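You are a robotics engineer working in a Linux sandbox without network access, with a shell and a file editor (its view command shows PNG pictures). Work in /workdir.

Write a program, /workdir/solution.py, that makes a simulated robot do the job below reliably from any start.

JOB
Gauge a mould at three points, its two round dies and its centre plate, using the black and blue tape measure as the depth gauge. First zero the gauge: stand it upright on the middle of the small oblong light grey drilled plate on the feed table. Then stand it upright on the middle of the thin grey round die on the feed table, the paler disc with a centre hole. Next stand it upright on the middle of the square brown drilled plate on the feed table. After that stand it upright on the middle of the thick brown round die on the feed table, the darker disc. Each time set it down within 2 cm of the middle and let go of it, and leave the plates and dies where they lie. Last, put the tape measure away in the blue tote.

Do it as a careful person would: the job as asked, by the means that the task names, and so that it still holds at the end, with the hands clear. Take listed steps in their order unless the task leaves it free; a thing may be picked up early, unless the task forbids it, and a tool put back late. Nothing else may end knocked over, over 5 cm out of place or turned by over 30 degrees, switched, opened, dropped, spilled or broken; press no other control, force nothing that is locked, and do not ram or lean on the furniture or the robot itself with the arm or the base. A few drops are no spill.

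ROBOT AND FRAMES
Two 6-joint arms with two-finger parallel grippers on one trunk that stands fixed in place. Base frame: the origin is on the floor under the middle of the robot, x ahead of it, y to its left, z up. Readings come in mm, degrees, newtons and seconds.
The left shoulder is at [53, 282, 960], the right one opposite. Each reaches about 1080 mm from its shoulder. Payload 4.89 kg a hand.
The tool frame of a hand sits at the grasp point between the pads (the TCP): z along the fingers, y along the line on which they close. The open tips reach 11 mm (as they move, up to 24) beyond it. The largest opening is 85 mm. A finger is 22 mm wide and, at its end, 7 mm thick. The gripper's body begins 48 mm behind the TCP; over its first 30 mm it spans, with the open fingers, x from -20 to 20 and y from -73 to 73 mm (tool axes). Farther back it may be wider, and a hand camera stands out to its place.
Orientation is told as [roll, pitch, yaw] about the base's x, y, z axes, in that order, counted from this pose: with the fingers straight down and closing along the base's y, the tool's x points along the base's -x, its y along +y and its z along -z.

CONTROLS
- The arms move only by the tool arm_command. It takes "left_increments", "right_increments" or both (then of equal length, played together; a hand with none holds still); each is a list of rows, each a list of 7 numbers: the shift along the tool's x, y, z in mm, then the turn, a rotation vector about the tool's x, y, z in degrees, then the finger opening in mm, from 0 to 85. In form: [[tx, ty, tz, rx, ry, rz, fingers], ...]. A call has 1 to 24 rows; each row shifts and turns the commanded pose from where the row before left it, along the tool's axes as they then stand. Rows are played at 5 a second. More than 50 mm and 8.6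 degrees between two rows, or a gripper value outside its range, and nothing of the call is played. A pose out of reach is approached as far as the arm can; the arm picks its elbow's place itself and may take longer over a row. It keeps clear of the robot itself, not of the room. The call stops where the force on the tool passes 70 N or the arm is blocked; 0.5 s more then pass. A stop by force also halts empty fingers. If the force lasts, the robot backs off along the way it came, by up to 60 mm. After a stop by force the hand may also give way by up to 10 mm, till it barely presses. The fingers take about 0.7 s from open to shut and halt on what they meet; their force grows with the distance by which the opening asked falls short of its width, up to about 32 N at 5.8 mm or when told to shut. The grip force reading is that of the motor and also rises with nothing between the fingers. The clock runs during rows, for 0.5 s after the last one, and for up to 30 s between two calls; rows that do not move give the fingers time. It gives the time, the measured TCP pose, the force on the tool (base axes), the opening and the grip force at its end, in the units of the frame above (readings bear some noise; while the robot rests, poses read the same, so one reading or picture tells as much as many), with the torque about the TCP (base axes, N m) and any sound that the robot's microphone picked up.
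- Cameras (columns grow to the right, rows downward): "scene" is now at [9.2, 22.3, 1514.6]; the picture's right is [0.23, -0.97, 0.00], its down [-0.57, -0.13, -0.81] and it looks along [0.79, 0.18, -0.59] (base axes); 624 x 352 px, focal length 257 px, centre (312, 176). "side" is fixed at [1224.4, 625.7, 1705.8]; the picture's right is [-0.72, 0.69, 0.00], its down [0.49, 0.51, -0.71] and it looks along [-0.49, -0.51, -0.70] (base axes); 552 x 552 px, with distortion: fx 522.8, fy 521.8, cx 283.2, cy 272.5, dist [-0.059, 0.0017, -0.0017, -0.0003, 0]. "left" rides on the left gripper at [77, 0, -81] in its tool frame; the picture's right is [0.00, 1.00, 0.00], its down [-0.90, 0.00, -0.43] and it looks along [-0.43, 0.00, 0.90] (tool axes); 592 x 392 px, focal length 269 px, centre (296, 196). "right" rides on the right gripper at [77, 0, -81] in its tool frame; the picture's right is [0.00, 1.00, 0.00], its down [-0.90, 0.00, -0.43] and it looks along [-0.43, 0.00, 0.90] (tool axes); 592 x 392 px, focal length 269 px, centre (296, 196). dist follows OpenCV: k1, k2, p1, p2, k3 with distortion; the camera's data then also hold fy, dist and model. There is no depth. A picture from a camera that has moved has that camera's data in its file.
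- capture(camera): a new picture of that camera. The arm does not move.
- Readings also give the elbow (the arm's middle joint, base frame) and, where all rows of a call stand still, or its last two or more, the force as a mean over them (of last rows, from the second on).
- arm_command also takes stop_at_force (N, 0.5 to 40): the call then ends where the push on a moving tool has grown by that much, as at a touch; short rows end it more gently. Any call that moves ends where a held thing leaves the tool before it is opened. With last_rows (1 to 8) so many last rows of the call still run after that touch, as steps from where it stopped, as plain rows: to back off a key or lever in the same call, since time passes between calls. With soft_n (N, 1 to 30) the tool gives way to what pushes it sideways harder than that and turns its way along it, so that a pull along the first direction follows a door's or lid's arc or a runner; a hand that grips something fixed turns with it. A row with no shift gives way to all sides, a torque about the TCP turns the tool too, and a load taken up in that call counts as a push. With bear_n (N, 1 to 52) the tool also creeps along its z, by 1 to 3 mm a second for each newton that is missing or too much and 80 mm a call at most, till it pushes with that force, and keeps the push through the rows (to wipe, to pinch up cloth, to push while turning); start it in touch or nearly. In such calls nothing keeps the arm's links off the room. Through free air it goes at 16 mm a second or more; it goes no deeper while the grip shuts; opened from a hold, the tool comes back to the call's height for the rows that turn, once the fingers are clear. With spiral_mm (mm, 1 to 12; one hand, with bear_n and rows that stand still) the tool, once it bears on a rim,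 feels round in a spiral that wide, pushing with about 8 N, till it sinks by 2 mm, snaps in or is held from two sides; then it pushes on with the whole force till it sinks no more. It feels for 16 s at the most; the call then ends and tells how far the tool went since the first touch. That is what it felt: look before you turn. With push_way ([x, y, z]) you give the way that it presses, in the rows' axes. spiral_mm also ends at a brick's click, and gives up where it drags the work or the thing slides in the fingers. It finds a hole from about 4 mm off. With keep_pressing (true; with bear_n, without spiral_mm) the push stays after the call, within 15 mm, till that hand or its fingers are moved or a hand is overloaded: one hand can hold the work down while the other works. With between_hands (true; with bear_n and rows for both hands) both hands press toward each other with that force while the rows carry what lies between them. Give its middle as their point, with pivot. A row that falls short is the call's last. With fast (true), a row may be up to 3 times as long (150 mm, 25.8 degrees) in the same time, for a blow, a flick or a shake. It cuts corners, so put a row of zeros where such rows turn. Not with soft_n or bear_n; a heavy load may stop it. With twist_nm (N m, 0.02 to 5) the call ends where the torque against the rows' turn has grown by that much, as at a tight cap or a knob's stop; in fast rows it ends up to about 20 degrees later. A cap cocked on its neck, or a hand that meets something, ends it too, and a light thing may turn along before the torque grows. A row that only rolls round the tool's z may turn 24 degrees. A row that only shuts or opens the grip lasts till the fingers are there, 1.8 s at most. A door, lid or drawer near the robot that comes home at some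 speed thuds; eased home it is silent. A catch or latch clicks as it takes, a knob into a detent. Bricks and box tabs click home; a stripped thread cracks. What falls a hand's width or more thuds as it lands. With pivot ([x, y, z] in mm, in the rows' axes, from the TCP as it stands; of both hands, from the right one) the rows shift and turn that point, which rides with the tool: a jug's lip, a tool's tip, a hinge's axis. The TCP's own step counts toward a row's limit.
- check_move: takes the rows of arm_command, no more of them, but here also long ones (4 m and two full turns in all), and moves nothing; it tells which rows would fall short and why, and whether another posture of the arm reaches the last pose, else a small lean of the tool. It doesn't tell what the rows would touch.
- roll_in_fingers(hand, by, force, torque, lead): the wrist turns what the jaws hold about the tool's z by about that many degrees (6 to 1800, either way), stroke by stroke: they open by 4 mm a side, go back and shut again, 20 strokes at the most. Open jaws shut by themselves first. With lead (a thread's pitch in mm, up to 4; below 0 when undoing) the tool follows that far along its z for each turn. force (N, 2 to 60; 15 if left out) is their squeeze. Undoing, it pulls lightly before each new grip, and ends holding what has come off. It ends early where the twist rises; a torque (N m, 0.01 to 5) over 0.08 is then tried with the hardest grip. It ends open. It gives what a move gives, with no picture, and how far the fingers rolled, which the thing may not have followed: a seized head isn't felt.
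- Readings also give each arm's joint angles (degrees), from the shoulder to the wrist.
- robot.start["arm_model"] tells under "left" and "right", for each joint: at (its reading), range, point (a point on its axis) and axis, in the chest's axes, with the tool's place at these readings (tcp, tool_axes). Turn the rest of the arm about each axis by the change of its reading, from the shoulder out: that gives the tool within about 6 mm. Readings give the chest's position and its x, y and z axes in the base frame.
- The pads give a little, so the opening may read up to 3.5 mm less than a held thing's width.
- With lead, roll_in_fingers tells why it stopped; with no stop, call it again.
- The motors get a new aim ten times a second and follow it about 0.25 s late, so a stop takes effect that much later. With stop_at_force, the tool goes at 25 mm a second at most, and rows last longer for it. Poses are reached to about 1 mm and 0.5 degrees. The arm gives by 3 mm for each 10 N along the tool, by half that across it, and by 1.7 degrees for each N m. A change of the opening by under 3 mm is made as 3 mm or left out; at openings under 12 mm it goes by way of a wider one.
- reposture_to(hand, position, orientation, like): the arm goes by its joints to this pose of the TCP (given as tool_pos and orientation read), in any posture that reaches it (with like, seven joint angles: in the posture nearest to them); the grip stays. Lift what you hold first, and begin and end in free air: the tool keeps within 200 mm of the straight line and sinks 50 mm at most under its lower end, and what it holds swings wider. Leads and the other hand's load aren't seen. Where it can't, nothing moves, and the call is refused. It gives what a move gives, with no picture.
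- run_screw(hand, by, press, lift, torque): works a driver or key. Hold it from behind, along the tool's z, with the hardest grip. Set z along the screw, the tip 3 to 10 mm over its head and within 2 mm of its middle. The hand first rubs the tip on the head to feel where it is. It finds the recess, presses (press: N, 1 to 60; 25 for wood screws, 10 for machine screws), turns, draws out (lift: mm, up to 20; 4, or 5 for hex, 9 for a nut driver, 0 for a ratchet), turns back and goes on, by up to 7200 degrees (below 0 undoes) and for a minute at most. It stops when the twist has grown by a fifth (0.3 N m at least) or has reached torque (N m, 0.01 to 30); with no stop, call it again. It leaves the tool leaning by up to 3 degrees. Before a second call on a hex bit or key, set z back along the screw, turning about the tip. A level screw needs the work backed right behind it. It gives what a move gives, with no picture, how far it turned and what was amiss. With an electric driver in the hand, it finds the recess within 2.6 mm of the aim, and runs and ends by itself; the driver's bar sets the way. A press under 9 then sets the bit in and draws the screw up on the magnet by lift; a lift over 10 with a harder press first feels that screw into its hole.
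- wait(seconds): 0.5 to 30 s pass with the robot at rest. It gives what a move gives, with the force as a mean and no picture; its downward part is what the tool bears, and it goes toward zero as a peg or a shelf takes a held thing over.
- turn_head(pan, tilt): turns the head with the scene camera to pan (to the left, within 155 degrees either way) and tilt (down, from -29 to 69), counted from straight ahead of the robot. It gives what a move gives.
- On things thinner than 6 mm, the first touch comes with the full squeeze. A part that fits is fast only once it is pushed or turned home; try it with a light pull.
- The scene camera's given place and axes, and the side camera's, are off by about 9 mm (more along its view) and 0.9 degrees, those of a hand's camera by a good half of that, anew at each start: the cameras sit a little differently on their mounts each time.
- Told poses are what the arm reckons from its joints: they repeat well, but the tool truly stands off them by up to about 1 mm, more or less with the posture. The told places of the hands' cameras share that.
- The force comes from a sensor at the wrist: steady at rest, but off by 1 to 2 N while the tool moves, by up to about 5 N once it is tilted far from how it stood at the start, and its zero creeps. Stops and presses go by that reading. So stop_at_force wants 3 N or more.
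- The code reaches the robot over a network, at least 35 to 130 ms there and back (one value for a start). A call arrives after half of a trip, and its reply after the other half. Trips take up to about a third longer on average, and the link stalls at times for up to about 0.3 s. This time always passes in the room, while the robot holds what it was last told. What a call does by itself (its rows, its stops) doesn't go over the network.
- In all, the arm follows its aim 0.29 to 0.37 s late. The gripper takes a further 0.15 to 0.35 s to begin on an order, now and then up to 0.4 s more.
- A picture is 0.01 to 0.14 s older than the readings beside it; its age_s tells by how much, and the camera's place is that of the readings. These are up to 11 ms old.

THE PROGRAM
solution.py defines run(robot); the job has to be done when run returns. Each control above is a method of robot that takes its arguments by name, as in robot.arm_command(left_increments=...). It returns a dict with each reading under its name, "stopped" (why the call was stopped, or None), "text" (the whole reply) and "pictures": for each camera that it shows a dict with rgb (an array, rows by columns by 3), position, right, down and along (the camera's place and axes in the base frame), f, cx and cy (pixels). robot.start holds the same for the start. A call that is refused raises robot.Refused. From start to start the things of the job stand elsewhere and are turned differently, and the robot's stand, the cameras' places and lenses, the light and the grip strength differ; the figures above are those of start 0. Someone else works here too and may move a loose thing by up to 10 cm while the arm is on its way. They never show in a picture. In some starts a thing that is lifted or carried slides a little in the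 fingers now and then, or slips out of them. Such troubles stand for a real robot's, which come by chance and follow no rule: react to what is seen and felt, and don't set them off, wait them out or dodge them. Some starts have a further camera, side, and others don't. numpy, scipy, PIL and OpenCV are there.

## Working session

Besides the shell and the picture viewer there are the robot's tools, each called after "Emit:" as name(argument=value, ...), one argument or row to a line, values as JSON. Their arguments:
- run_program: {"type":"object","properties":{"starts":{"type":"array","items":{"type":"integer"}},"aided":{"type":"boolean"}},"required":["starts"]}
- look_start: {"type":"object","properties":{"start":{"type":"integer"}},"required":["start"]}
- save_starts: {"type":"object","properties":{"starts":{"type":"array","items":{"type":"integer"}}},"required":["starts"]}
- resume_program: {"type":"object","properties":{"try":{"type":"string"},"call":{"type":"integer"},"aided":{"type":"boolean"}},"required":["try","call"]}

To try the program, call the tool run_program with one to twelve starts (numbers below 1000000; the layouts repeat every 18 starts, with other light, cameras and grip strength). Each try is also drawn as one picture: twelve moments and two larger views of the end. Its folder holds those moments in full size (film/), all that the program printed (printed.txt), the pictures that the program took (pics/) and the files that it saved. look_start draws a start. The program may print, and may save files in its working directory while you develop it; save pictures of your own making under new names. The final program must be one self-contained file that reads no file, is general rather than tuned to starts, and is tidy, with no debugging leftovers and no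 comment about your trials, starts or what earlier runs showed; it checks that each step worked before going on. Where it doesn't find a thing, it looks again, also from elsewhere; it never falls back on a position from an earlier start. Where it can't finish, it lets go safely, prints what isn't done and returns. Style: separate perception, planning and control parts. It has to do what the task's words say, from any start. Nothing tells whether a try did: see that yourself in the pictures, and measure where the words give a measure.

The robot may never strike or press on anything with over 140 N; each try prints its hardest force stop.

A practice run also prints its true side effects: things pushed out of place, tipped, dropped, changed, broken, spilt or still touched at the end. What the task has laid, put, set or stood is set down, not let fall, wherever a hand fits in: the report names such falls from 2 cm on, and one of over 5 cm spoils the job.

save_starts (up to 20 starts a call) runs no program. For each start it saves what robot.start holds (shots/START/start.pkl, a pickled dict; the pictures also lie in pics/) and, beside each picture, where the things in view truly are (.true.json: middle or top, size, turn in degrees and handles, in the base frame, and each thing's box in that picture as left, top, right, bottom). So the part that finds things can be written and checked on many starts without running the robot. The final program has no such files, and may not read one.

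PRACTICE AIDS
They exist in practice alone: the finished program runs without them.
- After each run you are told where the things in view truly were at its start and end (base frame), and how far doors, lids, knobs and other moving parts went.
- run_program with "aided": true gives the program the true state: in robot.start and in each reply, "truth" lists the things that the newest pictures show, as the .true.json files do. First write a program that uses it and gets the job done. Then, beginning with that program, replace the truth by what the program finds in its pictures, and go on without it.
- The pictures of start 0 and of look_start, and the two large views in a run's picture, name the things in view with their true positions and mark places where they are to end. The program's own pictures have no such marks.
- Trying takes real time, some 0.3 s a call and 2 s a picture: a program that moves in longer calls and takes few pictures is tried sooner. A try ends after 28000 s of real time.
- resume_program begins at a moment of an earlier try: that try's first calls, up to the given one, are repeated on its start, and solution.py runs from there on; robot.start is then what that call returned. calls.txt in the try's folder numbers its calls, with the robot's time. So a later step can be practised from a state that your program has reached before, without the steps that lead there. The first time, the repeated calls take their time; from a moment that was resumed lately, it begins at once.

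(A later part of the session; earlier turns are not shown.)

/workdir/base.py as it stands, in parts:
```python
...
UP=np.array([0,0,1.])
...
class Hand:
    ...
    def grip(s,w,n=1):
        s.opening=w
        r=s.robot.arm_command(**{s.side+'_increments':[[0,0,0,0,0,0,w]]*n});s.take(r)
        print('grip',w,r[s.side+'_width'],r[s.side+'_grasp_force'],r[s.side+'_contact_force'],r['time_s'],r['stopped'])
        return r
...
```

View /workdir/viz/a.png

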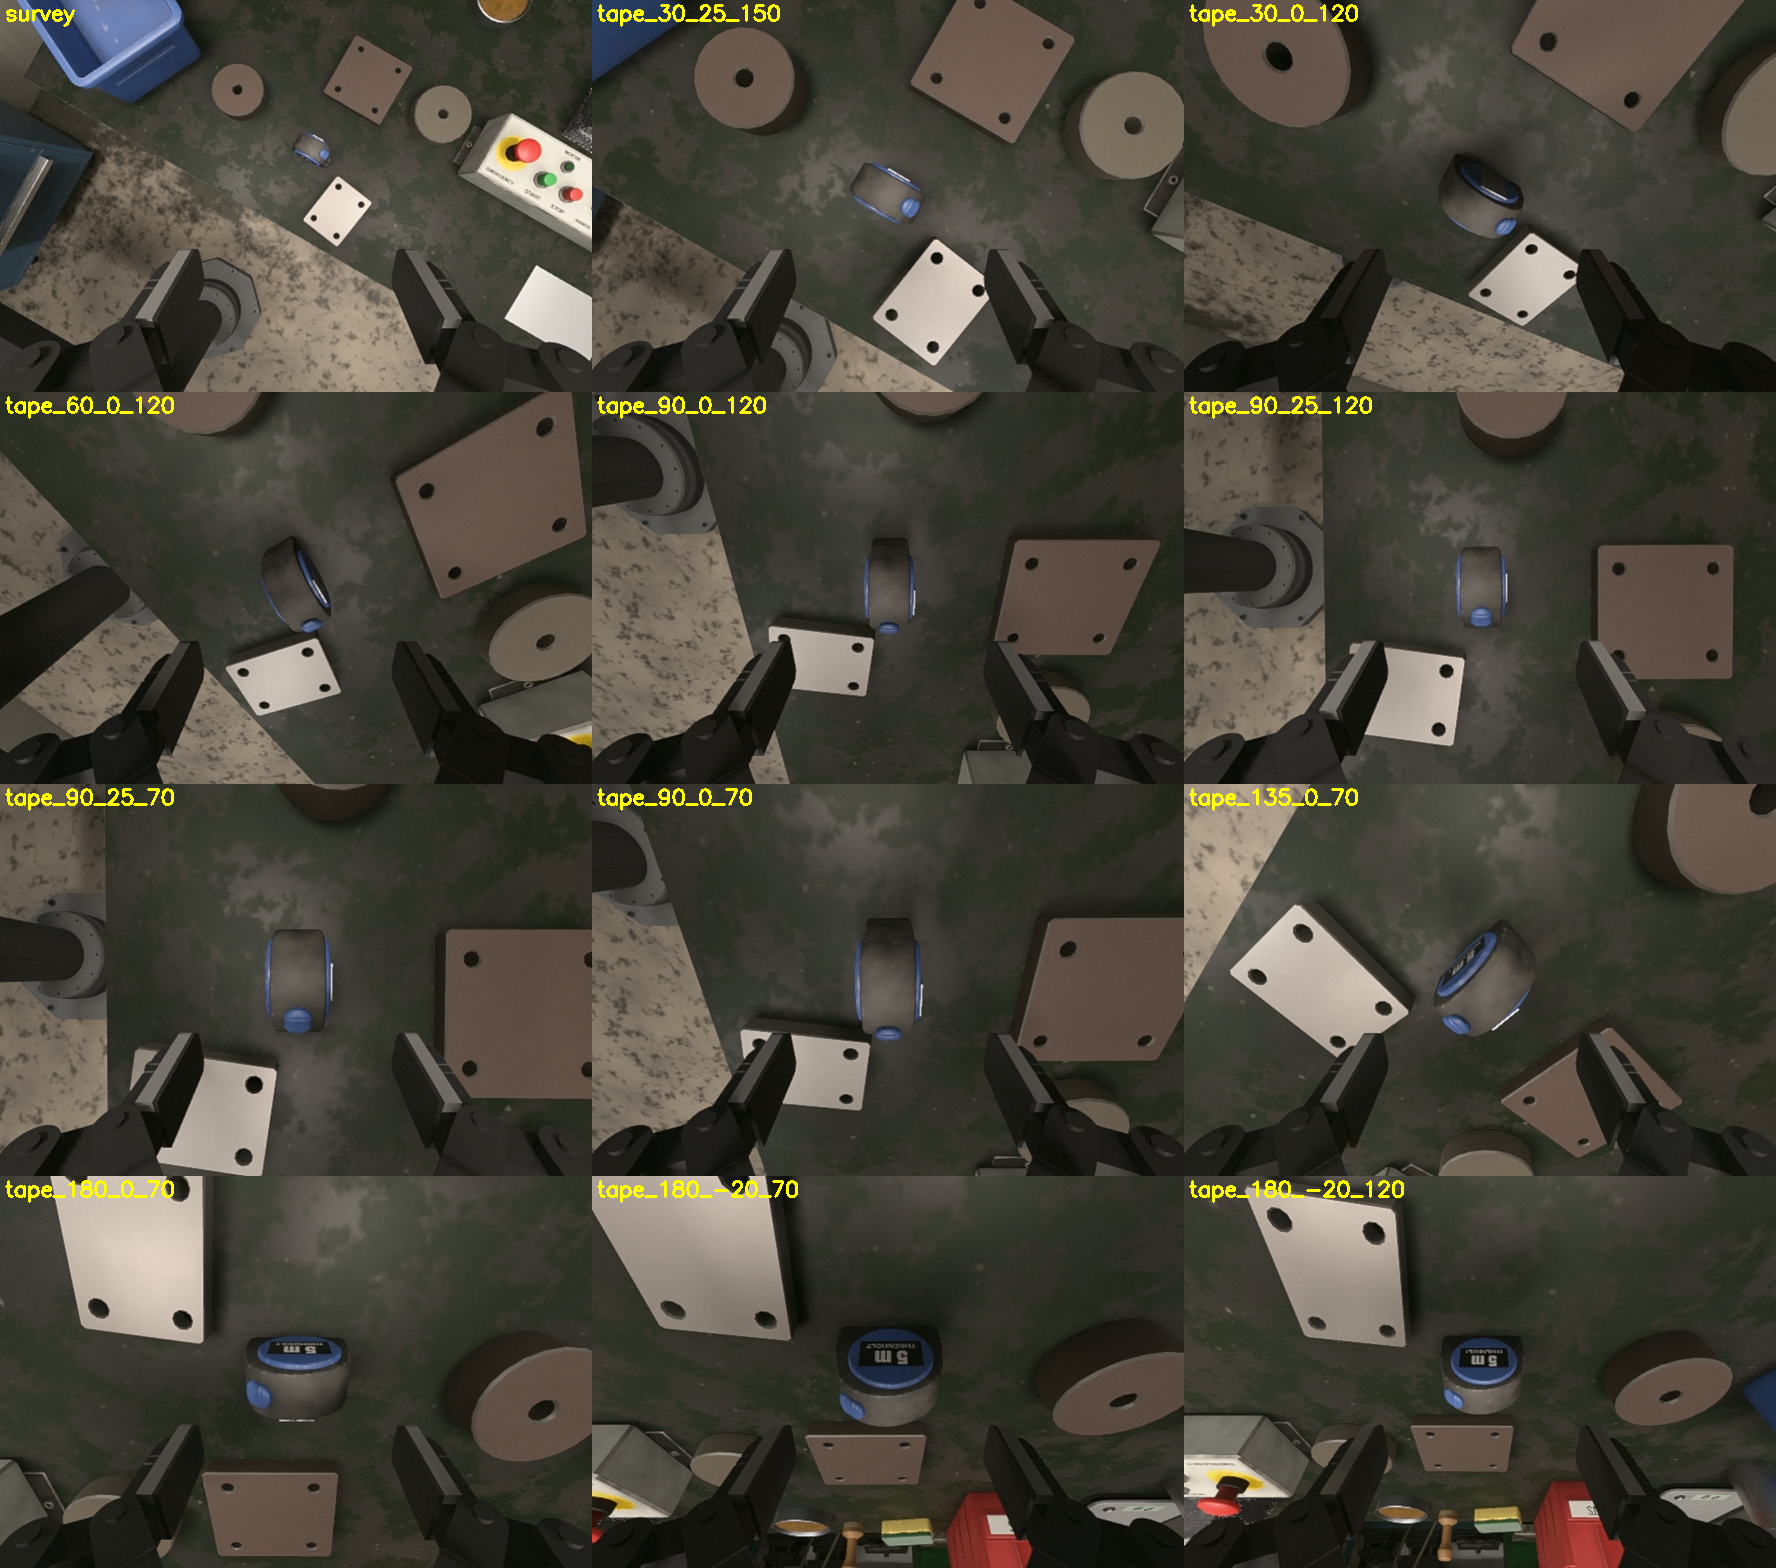

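View /workdir/viz/b.png

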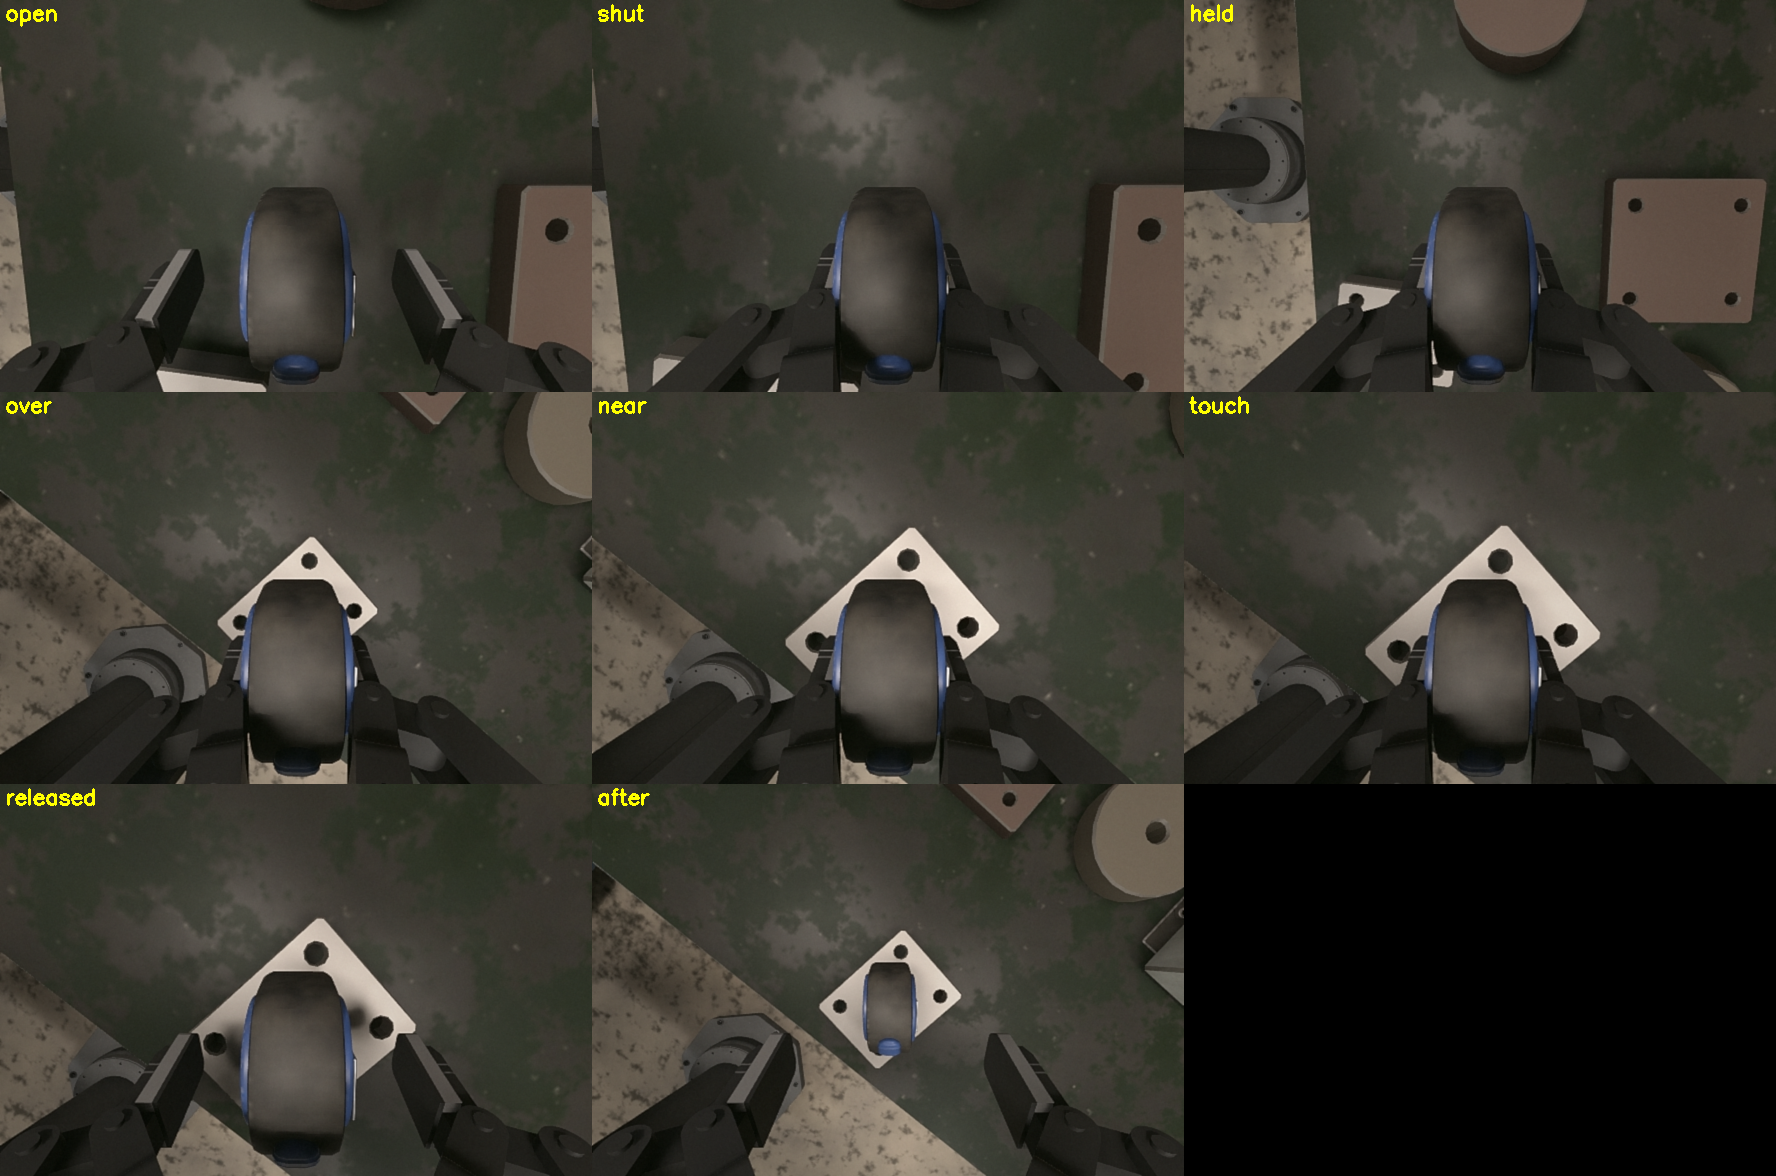

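```bash
cd /workdir; cat > plan0.py <<'E'
def axes_v(heading,lean):
    a,l=np.broadcast_arrays(np.radians(heading),np.radians(lean))
    h=np.stack([np.cos(a),np.sin(a),0*a],-1)
    s,c=np.sin(l)[...,None],np.cos(l)[...,None]
    z=s*h-c*UP;x=c*h+s*UP
    return x,np.cross(z,x),z
def ik(side,p,heading,lean):
    sg=1 if side=='right' else -1
    B=np.array([60,-420*sg,960.])
    x,y,z=axes_v(heading,lean)
    W=p-242*z-B
    az=np.arctan2(W[...,1],W[...,0])-sg*np.arcsin(np.clip(134/np.hypot(W[...,0],W[...,1]),-1,1))
    u=np.stack([np.cos(az),np.sin(az),0*az],-1);n=np.cross(UP,u)
    a=np.cross(z,n);sw=np.linalg.norm(a,axis=-1);a=a/sw[...,None]
    V=W-100*a
    st=np.hypot((V*u).sum(-1),V[...,2])
    roll=np.degrees(np.arctan2((a*y).sum(-1),-(a*x).sum(-1)))
    return st,roll,sw,V[...,2]+960
def cost(side,p,heading,lean):
    c=0
    for dz in (0,100):
        st,roll,sw,zz=ik(side,p+dz*UP,heading,lean)
        c=c+np.where((st>812)|(abs(roll)>168)|(sw<.5),1e3,0)+(np.maximum(st-760,0)/25)**2+(np.maximum(abs(roll)-150,0)/15)**2
    return c+((lean-20)/15)**2
H=np.arange(0,360,5.);LE=np.arange(0,51,5.)
def plan(c,yaw,sites):
    togo=np.zeros(len(H))
    for k in range(len(sites)-1,0,-1):
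        best=np.full(len(H),1e9)
        for side in('left','right'):
            a=cost(side,sites[k-1],H[None],LE[:,None]);b=(cost(side,sites[k],H[None],LE[:,None])+togo).min(1)
            if k==len(sites)-1:b=b+np.maximum(LE-20,0)
            best=np.minimum(best,(a+b[:,None]).min(0))
        togo=np.minimum(best,np.roll(best,len(H)//2))
    opts=[]
    for side in('left','right'):
        for h0 in (yaw%360,(yaw+180)%360):
            t=cost(side,c,h0,LE[:,None])+cost(side,sites[0],H[None],LE[:,None])+togo
            r0=ik(side,c,h0,LE[:,None])[1];r1=ik(side,sites[0],H[None],LE[:,None])[1]
            t=t+abs(r0-r1)/60+(np.maximum(LE-20,0)[:,None] if len(sites)==1 else 0)
            i,j=np.unravel_index(t.argmin(),t.shape);opts.append((t[i,j],side,h0,H[j],LE[i]))
    return min(opts)
def unwrap(side,p,heading,lean):
    roll=ik(side,np.array(p,float),heading,lean)[1]
    sg=1 if side=='right' else -1
    az=np.degrees(np.arctan2(p[1]+420*sg,p[0]-60))-8*sg
    ref=az+180-roll
    return float(heading+360*np.round((ref-heading)/360))
E
cat > t.py <<'E'
exec(open('base.py').read());exec(open('plan0.py').read())
import json,glob
print(ik('right',np.array([697,-165,854.5]),40.,20.),ik('right',np.array([771,-66,821]),90.,20.))
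for i in range(18):
    T={}
    for f in glob.glob(f'shots/{i}/pics/*.true.json'):
        for t in json.load(open(f))['things']:
            if 'size' in t:T[t['name']+str(int(t['size'][2]))]=t
    sites=[np.array([*T[k]['centre'][:2],T[k]['foot_top_z'][1]+42]) for k in('drilled plate18','round die27','drilled plate19','round die39')]+[np.array([*T['dispatch tote120']['centre'][:2],830])]
    c=np.array(T['tape measure67']['centre'])+[0,0,8];yaw=-90;o=[]
    for k in range(5):
        r=plan(c,yaw,sites[k:]);o.append(f"{r[1][0]} {r[2]:.0f}>{r[3]:.0f} l{r[4]:.0f} s{ik(r[1],c,r[2],r[4])[0]:.0f}/{ik(r[1],sites[k],r[3],r[4])[0]:.0f}");c=sites[k];yaw=r[3]
    print(i,' | '.join(o))
E
python3 t.py
```

```text
(np.float64(506.0182104381476), np.float64(148.2672116389515), np.float64(0.9821653754500876), np.float64(1052.816450087775)) (np.float64(654.4283484294928), np.float64(101.41035392338512), np.float64(0.941851148193115), np.float64(1041.6392764411007))
0 r 270>265 l20 s732/627 | r 85>55 l20 s549/748 | r 55>45 l25 s735/746 | r 45>60 l25 s746/714 | l 60>80 l20 s695/643
1 l 270>255 l20 s733/692 | r 75>65 l20 s553/701 | r 65>65 l25 s689/745 | r 65>50 l40 s712/786 | l 50>65 l20 s758/508
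2 r 270>260 l20 s681/576 | r 80>80 l20 s503/743 | r 80>90 l20 s743/701 | r 90>100 l20 s701/717 | l 280>300 l20 s668/483
3 r 270>260 l20 s672/566 | r 260>250 l20 s566/696 | r 70>60 l20 s610/745 | r 60>75 l20 s745/689 | l 255>275 l20 s705/624
4 r 270>260 l20 s650/533 | r 80>80 l20 s459/731 | r 80>90 l20 s731/701 | r 90>70 l20 s701/744 | r 70>75 l20 s744/752
5 l 270>255 l20 s678/682 | r 75>70 l20 s433/666 | r 70>80 l20 s666/687 | r 80>75 l20 s687/741 | r 75>85 l20 s741/751
6 l 270>250 l20 s505/617 | r 70>60 l20 s427/644 | r 60>70 l20 s644/707 | r 70>60 l25 s693/749 | l 60>80 l20 s720/505
7 r 270>260 l20 s709/625 | r 80>75 l20 s524/714 | r 75>320 l30 s697/764 | l 320>320 l25 s749/744 | l 320>340 l20 s761/502
8 r 90>75 l20 s674/477 | r 75>70 l20 s477/601 | r 250>310 l25 s708/762 | l 310>320 l30 s762/694 | l 320>340 l20 s728/434
9 r 270>260 l20 s693/566 | r 80>70 l20 s475/669 | r 70>80 l20 s669/700 | r 80>85 l20 s700/742 | l 265>285 l20 s737/493
10 r 90>75 l20 s617/579 | r 75>35 l20 s579/749 | r 35>45 l20 s749/715 | r 45>50 l20 s715/752 | l 50>65 l20 s757/566
11 r 90>80 l20 s576/422 | r 80>75 l20 s422/627 | r 75>90 l20 s627/684 | r 90>70 l20 s684/739 | r 70>80 l20 s739/749
12 r 90>75 l20 s655/551 | r 75>75 l20 s551/723 | r 75>85 l20 s723/743 | r 85>50 l25 s736/738 | r 50>60 l20 s755/787
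13 l 270>255 l20 s557/652 | r 255>245 l20 s609/724 | r 65>95 l20 s610/728 | l 275>305 l20 s743/741 | l 305>325 l20 s741/491
14 r 90>70 l20 s435/419 | r 250>245 l20 s529/722 | r 245>255 l20 s722/728 | r 75>85 l20 s620/710 | r 85>105 l20 s710/740
15 r 90>75 l20 s676/584 | r 255>245 l20 s696/670 | r 65>45 l25 s545/759 | r 45>40 l35 s731/778 | l 40>60 l20 s787/540
16 l 270>265 l20 s560/697 | r 85>75 l20 s503/667 | r 75>85 l20 s667/694 | r 85>95 l20 s694/740 | l 275>295 l20 s668/450
17 r 270>255 l20 s514/395 | r 75>70 l20 s282/548 | r 70>85 l20 s548/501 | l 265>280 l20 s653/578 | l 100>110 l20 s695/386
```

```bash
cd /workdir; sed -i 's/t=t+abs(r0-r1)\/60+/t=t+(0 if side=="right" or len(sites)==1 else 8)+abs(r0-r1)\/60+/; s/if k==len(sites)-1:b=b+np.maximum(LE-20,0)/b=b+(np.maximum(LE-20,0) if k==len(sites)-1 else 8*(side=="left"))/' plan0.py
cat base.py plan0.py > solution.py; cat >> solution.py <<'E'
KEYS=['drilled plate18','round die27','drilled plate19','round die39','dispatch tote120']
def run(robot):
    T={}
    def upd(r,tag=''):
        for t in r['truth']:
            if 'size' not in t: continue
            k=t['name']+str(int(t['size'][2]))
            if t['name']=='tape measure':
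                k='tape';print('   TAPE',tag,t['centre'],t['size'],t['yaw'],t['tilt'],t['foot_top_z'])
            elif k in T and np.linalg.norm(np.array(t['centre'])-T[k]['centre'])>2: print('   MOVED',tag,k,T[k]['centre'],t['centre'],T[k]['yaw'],t['yaw'])
            T[k]=t
    upd(robot.start)
    hands={s:Hand(robot,s) for s in('left','right')}
    R,L=hands['right'],hands['left']
    def go(h,p,heading,lean,**kw):
        return h.go(p,unwrap(h.side,p,heading,lean),lean,**kw)
    def snap(h,tag): upd(h.snap(tag),tag)
    def park(h):
        h.go([h.p[0],h.p[1],1100]);h.go([420,330 if h is L else -330,1200],180,0)
    go(L,[560,330,1200],340,25);snap(L,'survey')
    go(L,[400,400,1200],340,25)
    go(R,[620,-130,1200],30,25);snap(R,'survey')
    cur=R;k=0
    for it in range(12):
        if k==5:break
        def sites():
            return [np.array([*T[q]['centre'][:2],T[q]['foot_top_z'][1]+42]) for q in KEYS[:4]]+[np.array([*T[KEYS[4]]['centre'][:2],787+42])]
        t=T['tape']
        if t['tilt']>10:
            print('NOT UPRIGHT');c=np.array(t['centre'])
            for hd,ln in((40,25),(90,10),(140,10),(180,0)):
                go(cur,c+[0,0,130],hd,ln);snap(cur,'fallen')
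            return
        c=np.array(t['centre'])+[0,0,8]
        _,side,h0,h1,le=plan(c,t['yaw'],sites()[k:]);h=hands[side]
        if h is not cur: park(cur);cur=h
        go(h,c+[0,0,130],h0,le);snap(h,f'pre{k}')
        if np.linalg.norm(np.array(T['tape']['centre'])+[0,0,8]-c)>4: continue
        go(h,c+[0,0,60],h0,le);snap(h,f'low{k}')
        if np.linalg.norm(np.array(T['tape']['centre'])+[0,0,8]-c)>4: continue
        h.go(c,step=20);h.grip(0)
        z=780+42+(75 if k<4 else 155)
        def lost(r):
            if r['stopped'] or r[h.side+'_width']<20:
                print('LOST',r['stopped']);robot.wait(seconds=1.5);h.grip(85);upd(robot.capture(camera='scene'),'lost');snap(h,'lost');h.go(h.p+[0,0,80]);return True
        if lost(h.go([c[0],c[1],z],step=20)):continue
        snap(h,f'held{k}')
        g=sites()[k]
        if lost(go(h,[g[0],g[1],z],h1,le,step=30)):continue
        snap(h,f'over{k}')
        g2=sites()[k]
        if np.linalg.norm(g2-g)>3:
            g=g2
            if lost(go(h,[g[0],g[1],z],h1,le,step=30)):continue
            snap(h,f'over{k}')
        if lost(h.go(g+[0,0,18],step=20)):continue
        snap(h,f'near{k}')
        r=h.go(g-[0,0,15],step=3,stop_at_force=4)
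        h.grip(60)
        h.go(h.p+[0,0,130],step=25);h.grip(85);snap(h,f'after{k}')
        k+=1
    print('END',k)
E
```

```text
(no output)
```

Emit:
run_program(
  starts=[0,1,2,3,4,5,6,7,8],
  aided=true,
)

```text
start 0: the program ran to its end; ended at 135 s after 95 calls; force stops 0; side effects: none; picture: runs/003_start0/film.png
truly, at the start (base frame, mm): tape measure middle [771.0, -66.0, 813.0], turned -90.0 degrees; drilled plate middle [697.0, -165.0, 789.0], turned 82.0 degrees; round die middle [951.0, -242.0, 794.0], turned -102.0 degrees; drilled plate middle [940.0, -90.0, 789.0], turned -90.0 degrees; round die middle [797.0, 106.0, 800.0], turned 124.0 degrees; dispatch tote middle [812.0, 374.0, 840.0], turned 64.0 degrees
truly, at the end (base frame, mm): tape measure middle [812.0, 375.0, 817.0], turned -100.0 degrees; drilled plate middle [697.0, -165.0, 789.0], turned 82.0 degrees; round die middle [951.0, -242.0, 794.0], turned -102.0 degrees; drilled plate middle [940.0, -90.0, 789.0], turned -90.0 degrees; round die middle [797.0, 106.0, 800.0], turned 124.0 degrees; dispatch tote middle [812.0, 374.0, 840.0], turned 64.0 degrees; lid middle [1030.0, 455.0, 990.0], turned -90.0 degrees; water bottle middle [1030.0, 455.0, 886.0], turned -90.0 degrees; steel cup middle [1025.0, 360.0, 825.0], turned -90.0 degrees; bench scale tare button middle [1104.0, 285.0, 799.0], slid to -0.0 (shut 0.0, open 2.0); bench scale middle [1190.0, 340.0, 789.0], turned -90.0 degrees
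truly, parts that move: emergency stop knob slides from 0 (shut) to 8 (open) mm: 0 at the start, 0 to 0 on the way, 0 at the end; start button slides from 0 (shut) to 5 (open) mm: -0 at the start, -0 to -0 on the way, -0 at the end; stop button slides from 0 (shut) to 5 (open) mm: -0 at the start, -0 to -0 on the way, -0 at the end; mode selector turns from 0 (shut) to 60 (open) degrees: 0 at the start, 0 to 0 on the way, 0 at the end; bench scale tare button slides from 0 (shut) to 2 (open) mm: -0 at the start, -0 to -0 on the way, -0 at the end
0 err [-0.1 -0.2  0.2] [-0.  -0.2 -0.4] [23.0, 49.2, 0.0, 50.1, 119.9, 75.1, 146.0] [-0.4, 0.8, -0.6] 60.5 98.0
grip 85 85.3 0.1 [0.1, 0.7, -0.3] 99.3 None
   TAPE after3 [798.0, 106.0, 853.0] [72.0, 32.0, 67.0] -120.0 0 [819.0, 886.0]
right go [ 797.7  105.8 1100. ] 60.0 25.0 err [ 0.2  0.1 -0.2] [0.1 0.2 0.3] [23.1, 48.9, 0.0, 34.4, 103.6, 75.5, 145.5] [-0.5, 0.4, -1.0] 85.3 100.8
right go [ 420. -330. 1200.] 180 0 err [-1.3  0.  -0.9] [ 0.2 -0.1 -0.2] [-7.2, -19.1, 0.0, 97.4, 78.2, 89.8, -7.1] [0.0, 0.0, -1.0] 85.3 105.2
left go [798. 106. 991.] 60.0 20.0 err [ 0.3  0.2 -0.5] [-0.1 -0.3  0. ] [19.4, 44.4, 0.0, 53.4, 101.6, 110.0, -101.3] [0.2, 0.5, -0.7] 85.3 115.0
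   TAPE pre4 [798.0, 106.0, 853.0] [72.0, 32.0, 67.0] -120.0 0 [819.0, 886.0]
left go [798. 106. 921.] 60.0 20.0 err [-0.6 -0.4  1. ] [-0.   0.3  0.1] [19.2, 46.6, 0.0, 59.6, 109.9, 109.3, -101.3] [0.0, 0.5, -0.8] 85.3 116.3
   TAPE low4 [798.0, 106.0, 853.0] [72.0, 32.0, 67.0] -120.0 0 [819.0, 886.0]
left go [798. 106. 861.] 60.0 20.0 err [ 0.1  0.  -0.5] [ 0.3 -0.   0.2] [19.3, 49.6, 0.0, 63.7, 117.5, 109.6, -101.3] [0.0, 0.1, -0.3] 85.3 118.2
grip 0 32.0 31.4 [-0.5, 0.0, -0.7] 120.0 None
left go [798. 106. 977.] 60.0 20.0 err [ 0.4  0.5 -0.3] [-0.2  0.2 -0. ] [19.2, 44.8, 0.0, 54.6, 103.0, 109.5, -101.4] [0.6, 0.1, -3.9] 32.0 121.9
   TAPE held4 [798.0, 107.0, 969.0] [72.0, 32.0, 67.0] -120.0 0 [935.0, 1003.0]
left go [812. 374. 977.] 80.0 20.0 err [1.6 0.1 0.3] [ 0.2  0.1 -0.2] [-0.6, 37.4, 0.0, 67.3, 108.7, 109.5, -101.5] [0.3, 0.5, -3.9] 32.0 124.6
   TAPE over4 [813.0, 374.0, 969.0] [72.0, 32.0, 67.0] -100.0 0 [935.0, 1003.0]
left go [812. 374. 847.] 80.0 20.0 err [ 0.2  0.3 -0.5] [ 0.2  0.1 -0.2] [-0.6, 44.3, 0.0, 75.8, 124.1, 109.5, -101.5] [-0.3, -0.1, -3.6] 32.0 127.0
   TAPE near4 [812.0, 374.0, 839.0] [72.0, 32.0, 67.0] -100.0 0 [805.0, 873.0]
STOPPED stopped in row 10 (left hand): the force on the tool changed by as much as was asked; the commanded pose now lies on the row's line, as far along as the tool got
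left go [812. 374. 814.] 80.0 20.0 err [-0.2  0.3 11.3] [-0.2 -0.3  0.3] [-0.4, 46.0, 0.0, 76.2, 125.9, 110.0, -100.8] [-0.1, -0.1, -2.6] 32.0 129.6
grip 60 60.5 0.1 [-0.3, 0.2, -0.6] 131.2 None
left go [811.8 374.4 955.4] 80.0 20.0 err [-0.5  0.2  0.1] [ 0.2  0.1 -0.2] [-0.6, 38.0, 0.0, 69.6, 111.5, 109.5, -101.4] [0.3, -0.1, -1.5] 60.5 133.1
grip 85 85.3 0.0 [0.2, -0.5, -1.1] 134.5 None
   TAPE after4 [812.0, 375.0, 817.0] [72.0, 32.0, 67.0] -100.0 1 [784.0, 851.0]
END 5

start 1: the program crashed; ended at 94 s after 82 calls; force stops 0; side effects: none; picture: runs/003_start1/film.png
truly, at the start (base frame, mm): tape measure middle [847.0, 47.0, 813.0], turned -90.0 degrees; drilled plate middle [697.0, -107.0, 789.0], turned -120.0 degrees; round die middle [890.0, -230.0, 794.0], turned -90.0 degrees; drilled plate middle [918.0, -89.0, 789.0], turned -12.0 degrees; round die middle [907.0, 156.0, 800.0], turned 109.0 degrees; dispatch tote middle [696.0, 364.0, 840.0], turned -91.0 degrees
truly, at the end (base frame, mm): tape measure middle [923.0, -95.0, 832.0], turned -115.0 degrees; drilled plate middle [697.0, -107.0, 789.0], turned -120.0 degrees; round die middle [890.0, -230.0, 794.0], turned -90.0 degrees; drilled plate middle [918.0, -89.0, 789.0], turned -12.0 degrees; round die middle [907.0, 156.0, 800.0], turned 109.0 degrees; dispatch tote middle [696.0, 364.0, 840.0], turned -91.0 degrees; emergency stop knob middle [885.0, -370.0, 869.0], slid to 0.0 (shut 0.0, open 8.0); oil pad tin middle [1150.0, -230.0, 791.0], turned -90.0 degrees; felt dauber middle [1200.0, -140.0, 825.0], turned -90.0 degrees; sponge middle [1200.0, -30.0, 796.0]; reject bin middle [1140.0, 130.0, 842.0], turned -90.0 degrees; miscut sheet middle [1140.0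, 130.0, 784.0], turned 0.0 degrees; start button middle [870.0, -435.0, 852.0], slid to -0.0 (shut 0.0, open 5.0); bench scale tare button middle [1054.0, 285.0, 799.0], slid to -0.0 (shut 0.0, open 2.0); steel cup middle [975.0, 360.0, 825.0], turned -90.0 degrees
truly, parts that move: bench scale tare button slides from 0 (shut) to 2 (open) mm: -0 at the start, -0 to -0 on the way, -0 at the end; emergency stop knob slides from 0 (shut) to 8 (open) mm: 0 at the start, 0 to 0 on the way, 0 at the end; start button slides from 0 (shut) to 5 (open) mm: -0 at the start, -0 to -0 on the way, -0 at the end; stop button slides from 0 (shut) to 5 (open) mm: -0 at the start, -0 to -0 on the way, -0 at the end; mode selector turns from 0 (shut) to 60 (open) degrees: 0 at the start, 0 to 0 on the way, 0 at the end
70.] 66.0 40.0 err [0.3 0.2 0. ] [0.3 0.2 0.2] [4.2, 52.2, 0.0, 52.9, 126.8, 55.8, 124.9] [0.2, -3.3, 2.7] 84.9 82.9
   TAPE pre3 [919.0, -86.0, 832.0] [72.0, 32.0, 67.0] -114.0 1 [798.0, 866.0]
right go [919. -86. 900.] 66.0 40.0 err [-0.7  0.  -0.2] [ 0.  -0.3  0.1] [4.1, 55.8, 0.0, 56.9, 134.5, 55.3, 124.9] [0.5, -3.0, 3.0] 84.9 84.1
   TAPE low3 [919.0, -86.0, 832.0] [72.0, 32.0, 67.0] -114.0 1 [798.0, 866.0]
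right go [919. -86. 840.] 66.0 40.0 err [0.1 0.1 0.2] [-0.3 -0.1 -0.2] [4.1, 60.1, 0.0, 57.7, 139.1, 55.3, 124.9] [0.4, -3.0, 3.4] 84.9 85.5
grip 0 32.1 42.9 [0.4, -3.4, 3.1] 87.5 None
right go [919. -86. 897.] 66.0 40.0 err [0.2 0.4 0.8] [0.3 0.2 0.2] [4.2, 56.1, 0.0, 56.5, 134.3, 55.8, 124.9] [0.4, -3.0, 2.4] 32.1 88.8
   TAPE held3 [923.0, -95.0, 832.0] [72.0, 32.0, 67.0] -115.0 1 [798.0, 866.0]
STOPPED stopped in row 1 (right hand): the held thing left the tool; the commanded pose is now the measured one
right go [907. 156. 897.] 50.0 40.0 err [  11.7 -234.8    0.4] [-10.   -0.1  12. ] [4.7, 56.3, 0.0, 56.4, 135.0, 55.8, 126.0] [1.0, -3.4, 2.9] 0.0 89.7
LOST stopped in row 1 (right hand): the held thing left the tool; the commanded pose is now the measured one
grip 85 85.2 0.1 [0.9, -3.6, 2.8] 93.7 None
   TAPE lost [923.0, -95.0, 832.0] [72.0, 32.0, 67.0] -115.0 1 [798.0, 866.0]
   TAPE lost [923.0, -95.0, 832.0] [72.0, 32.0, 67.0] -115.0 1 [798.0, 866.0]
Traceback (most recent call last):
  File "solution.py", line 141, in run
    if lost(go(h,[g[0],g[1],z],h1,le,step=30)):continue
       ~~~~^^^^^^^^^^^^^^^^^^^^^^^^^^^^^^^^^^^
  File "solution.py", line 137, in lost
    print('LOST',r['stopped']);robot.wait(seconds=1.5);h.grip(85);upd(robot.capture(camera='scene'),'lost');snap(h,'lost');h.go(h.p+[0,0,80]);return True
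                                                                                                                           ~~~~^^^^^^^^^^^^^^
  File "solution.py", line 30, in go
    r=s.robot.arm_command(**{s.side+'_increments':s.rows(poses[i:i+24])},**kw);s.take(r)
Refused: row 1 steps farther than a row can; nothing moved

start 2: the program ran to its end; ended at 140 s after 108 calls; force stops 0; side effects: none; picture: runs/003_start2/film.png
truly, at the start (base frame, mm): tape measure middle [733.0, -100.0, 813.0], turned -90.0 degrees; drilled plate middle [675.0, -254.0, 789.0], turned -133.0 degrees; round die middle [917.0, -275.0, 794.0], turned 95.0 degrees; drilled plate middle [840.0, -140.0, 789.0], turned -90.0 degrees; round die middle [777.0, 26.0, 800.0], turned -75.0 degrees; dispatch tote middle [688.0, 286.0, 840.0], turned 37.0 degrees; emergency stop knob middle [835.0, -420.0, 869.0], slid to 0.0 (shut 0.0, open 8.0); start button middle [820.0, -485.0, 852.0], slid to -0.0 (shut 0.0, open 5.0); stop button middle [820.0, -535.0, 852.0], slid to -0.0 (shut 0.0, open 5.0)
truly, at the end (base frame, mm): tape measure middle [688.0, 286.0, 817.0], turned -50.0 degrees; drilled plate middle [675.0, -254.0, 789.0], turned -133.0 degrees; round die middle [917.0, -275.0, 794.0], turned 95.0 degrees; drilled plate middle [840.0, -140.0, 789.0], turned -90.0 degrees; round die middle [777.0, 26.0, 800.0], turned -75.0 degrees; dispatch tote middle [688.0, 286.0, 840.0], turned 37.0 degrees; lid middle [930.0, 405.0, 990.0], turned -90.0 degrees; steel cup middle [925.0, 310.0, 825.0], turned -90.0 degrees; water bottle middle [930.0, 405.0, 886.0], turned -90.0 degrees; bench scale tare button middle [1004.0, 235.0, 799.0], slid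 to -0.0 (shut 0.0, open 2.0); bench scale middle [1090.0, 290.0, 789.0], turned -90.0 degrees
truly, parts that move: emergency stop knob slides from 0 (shut) to 8 (open) mm: 0 at the start, 0 to 0 on the way, 0 at the end; start button slides from 0 (shut) to 5 (open) mm: -0 at the start, -0 to -0 on the way, -0 at the end; stop button slides from 0 (shut) to 5 (open) mm: -0 at the start, -0 to -0 on the way, -0 at the end; bench scale tare button slides from 0 (shut) to 2 (open) mm: -0 at the start, -0 to -0 on the way, -0 at the end; mode selector turns from 0 (shut) to 60 (open) degrees: 0 at the start, 0 to 0 on the way, 0 at the end
78.   25.4 989.9] 110.0 20.0 err [-0.5 -0.1 -0.4] [0.1 0.3 0.3] [17.0, 50.6, 0.0, 40.9, 90.6, 70.3, 86.6] [-0.5, 0.1, 0.6] 60.5 108.2
grip 85 85.3 0.1 [-0.7, 0.3, 0.6] 109.5 None
   TAPE after3 [778.0, 26.0, 853.0] [72.0, 32.0, 67.0] -71.0 1 [819.0, 886.0]
right go [ 777.5   25.3 1100. ] 110.0 20.0 err [-0.1  0.2 -0.2] [-0.1 -0.2 -0.4] [16.9, 55.4, 0.0, 15.5, 69.8, 69.8, 87.1] [0.1, 0.3, 1.0] 85.3 110.9
right go [ 420. -330. 1200.] 180 0 err [ 1.  -1.1 -1. ] [0.  0.  0.2] [-7.3, -18.8, 0.0, 97.3, 78.5, 90.0, -7.5] [0.2, 0.3, -0.6] 85.3 114.5
left go [778.  26. 991.] 289.0 20.0 err [-0.9  0.2 -0.9] [ 0.1 -0.1  0.1] [14.4, 39.1, 0.0, 64.5, 114.9, 73.2, 125.1] [-0.8, 0.5, 0.5] 85.3 119.1
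   TAPE pre4 [778.0, 26.0, 853.0] [72.0, 32.0, 67.0] -71.0 1 [819.0, 886.0]
left go [778.  26. 921.] 289.0 20.0 err [0.2 0.2 0.3] [ 0.1 -0.1  0.1] [14.3, 42.3, 0.0, 69.5, 123.1, 73.3, 125.1] [0.1, 0.3, 0.6] 85.3 121.3
   TAPE low4 [778.0, 26.0, 853.0] [72.0, 32.0, 67.0] -71.0 1 [819.0, 886.0]
left go [778.  26. 861.] 289.0 20.0 err [ 0.4 -0.3  0.4] [-0.   0.4  0.1] [14.5, 46.0, 0.0, 72.2, 129.4, 73.7, 125.2] [-1.2, 0.0, 1.0] 85.3 122.9
grip 0 32.1 31.7 [-1.6, 0.1, 1.1] 125.7 None
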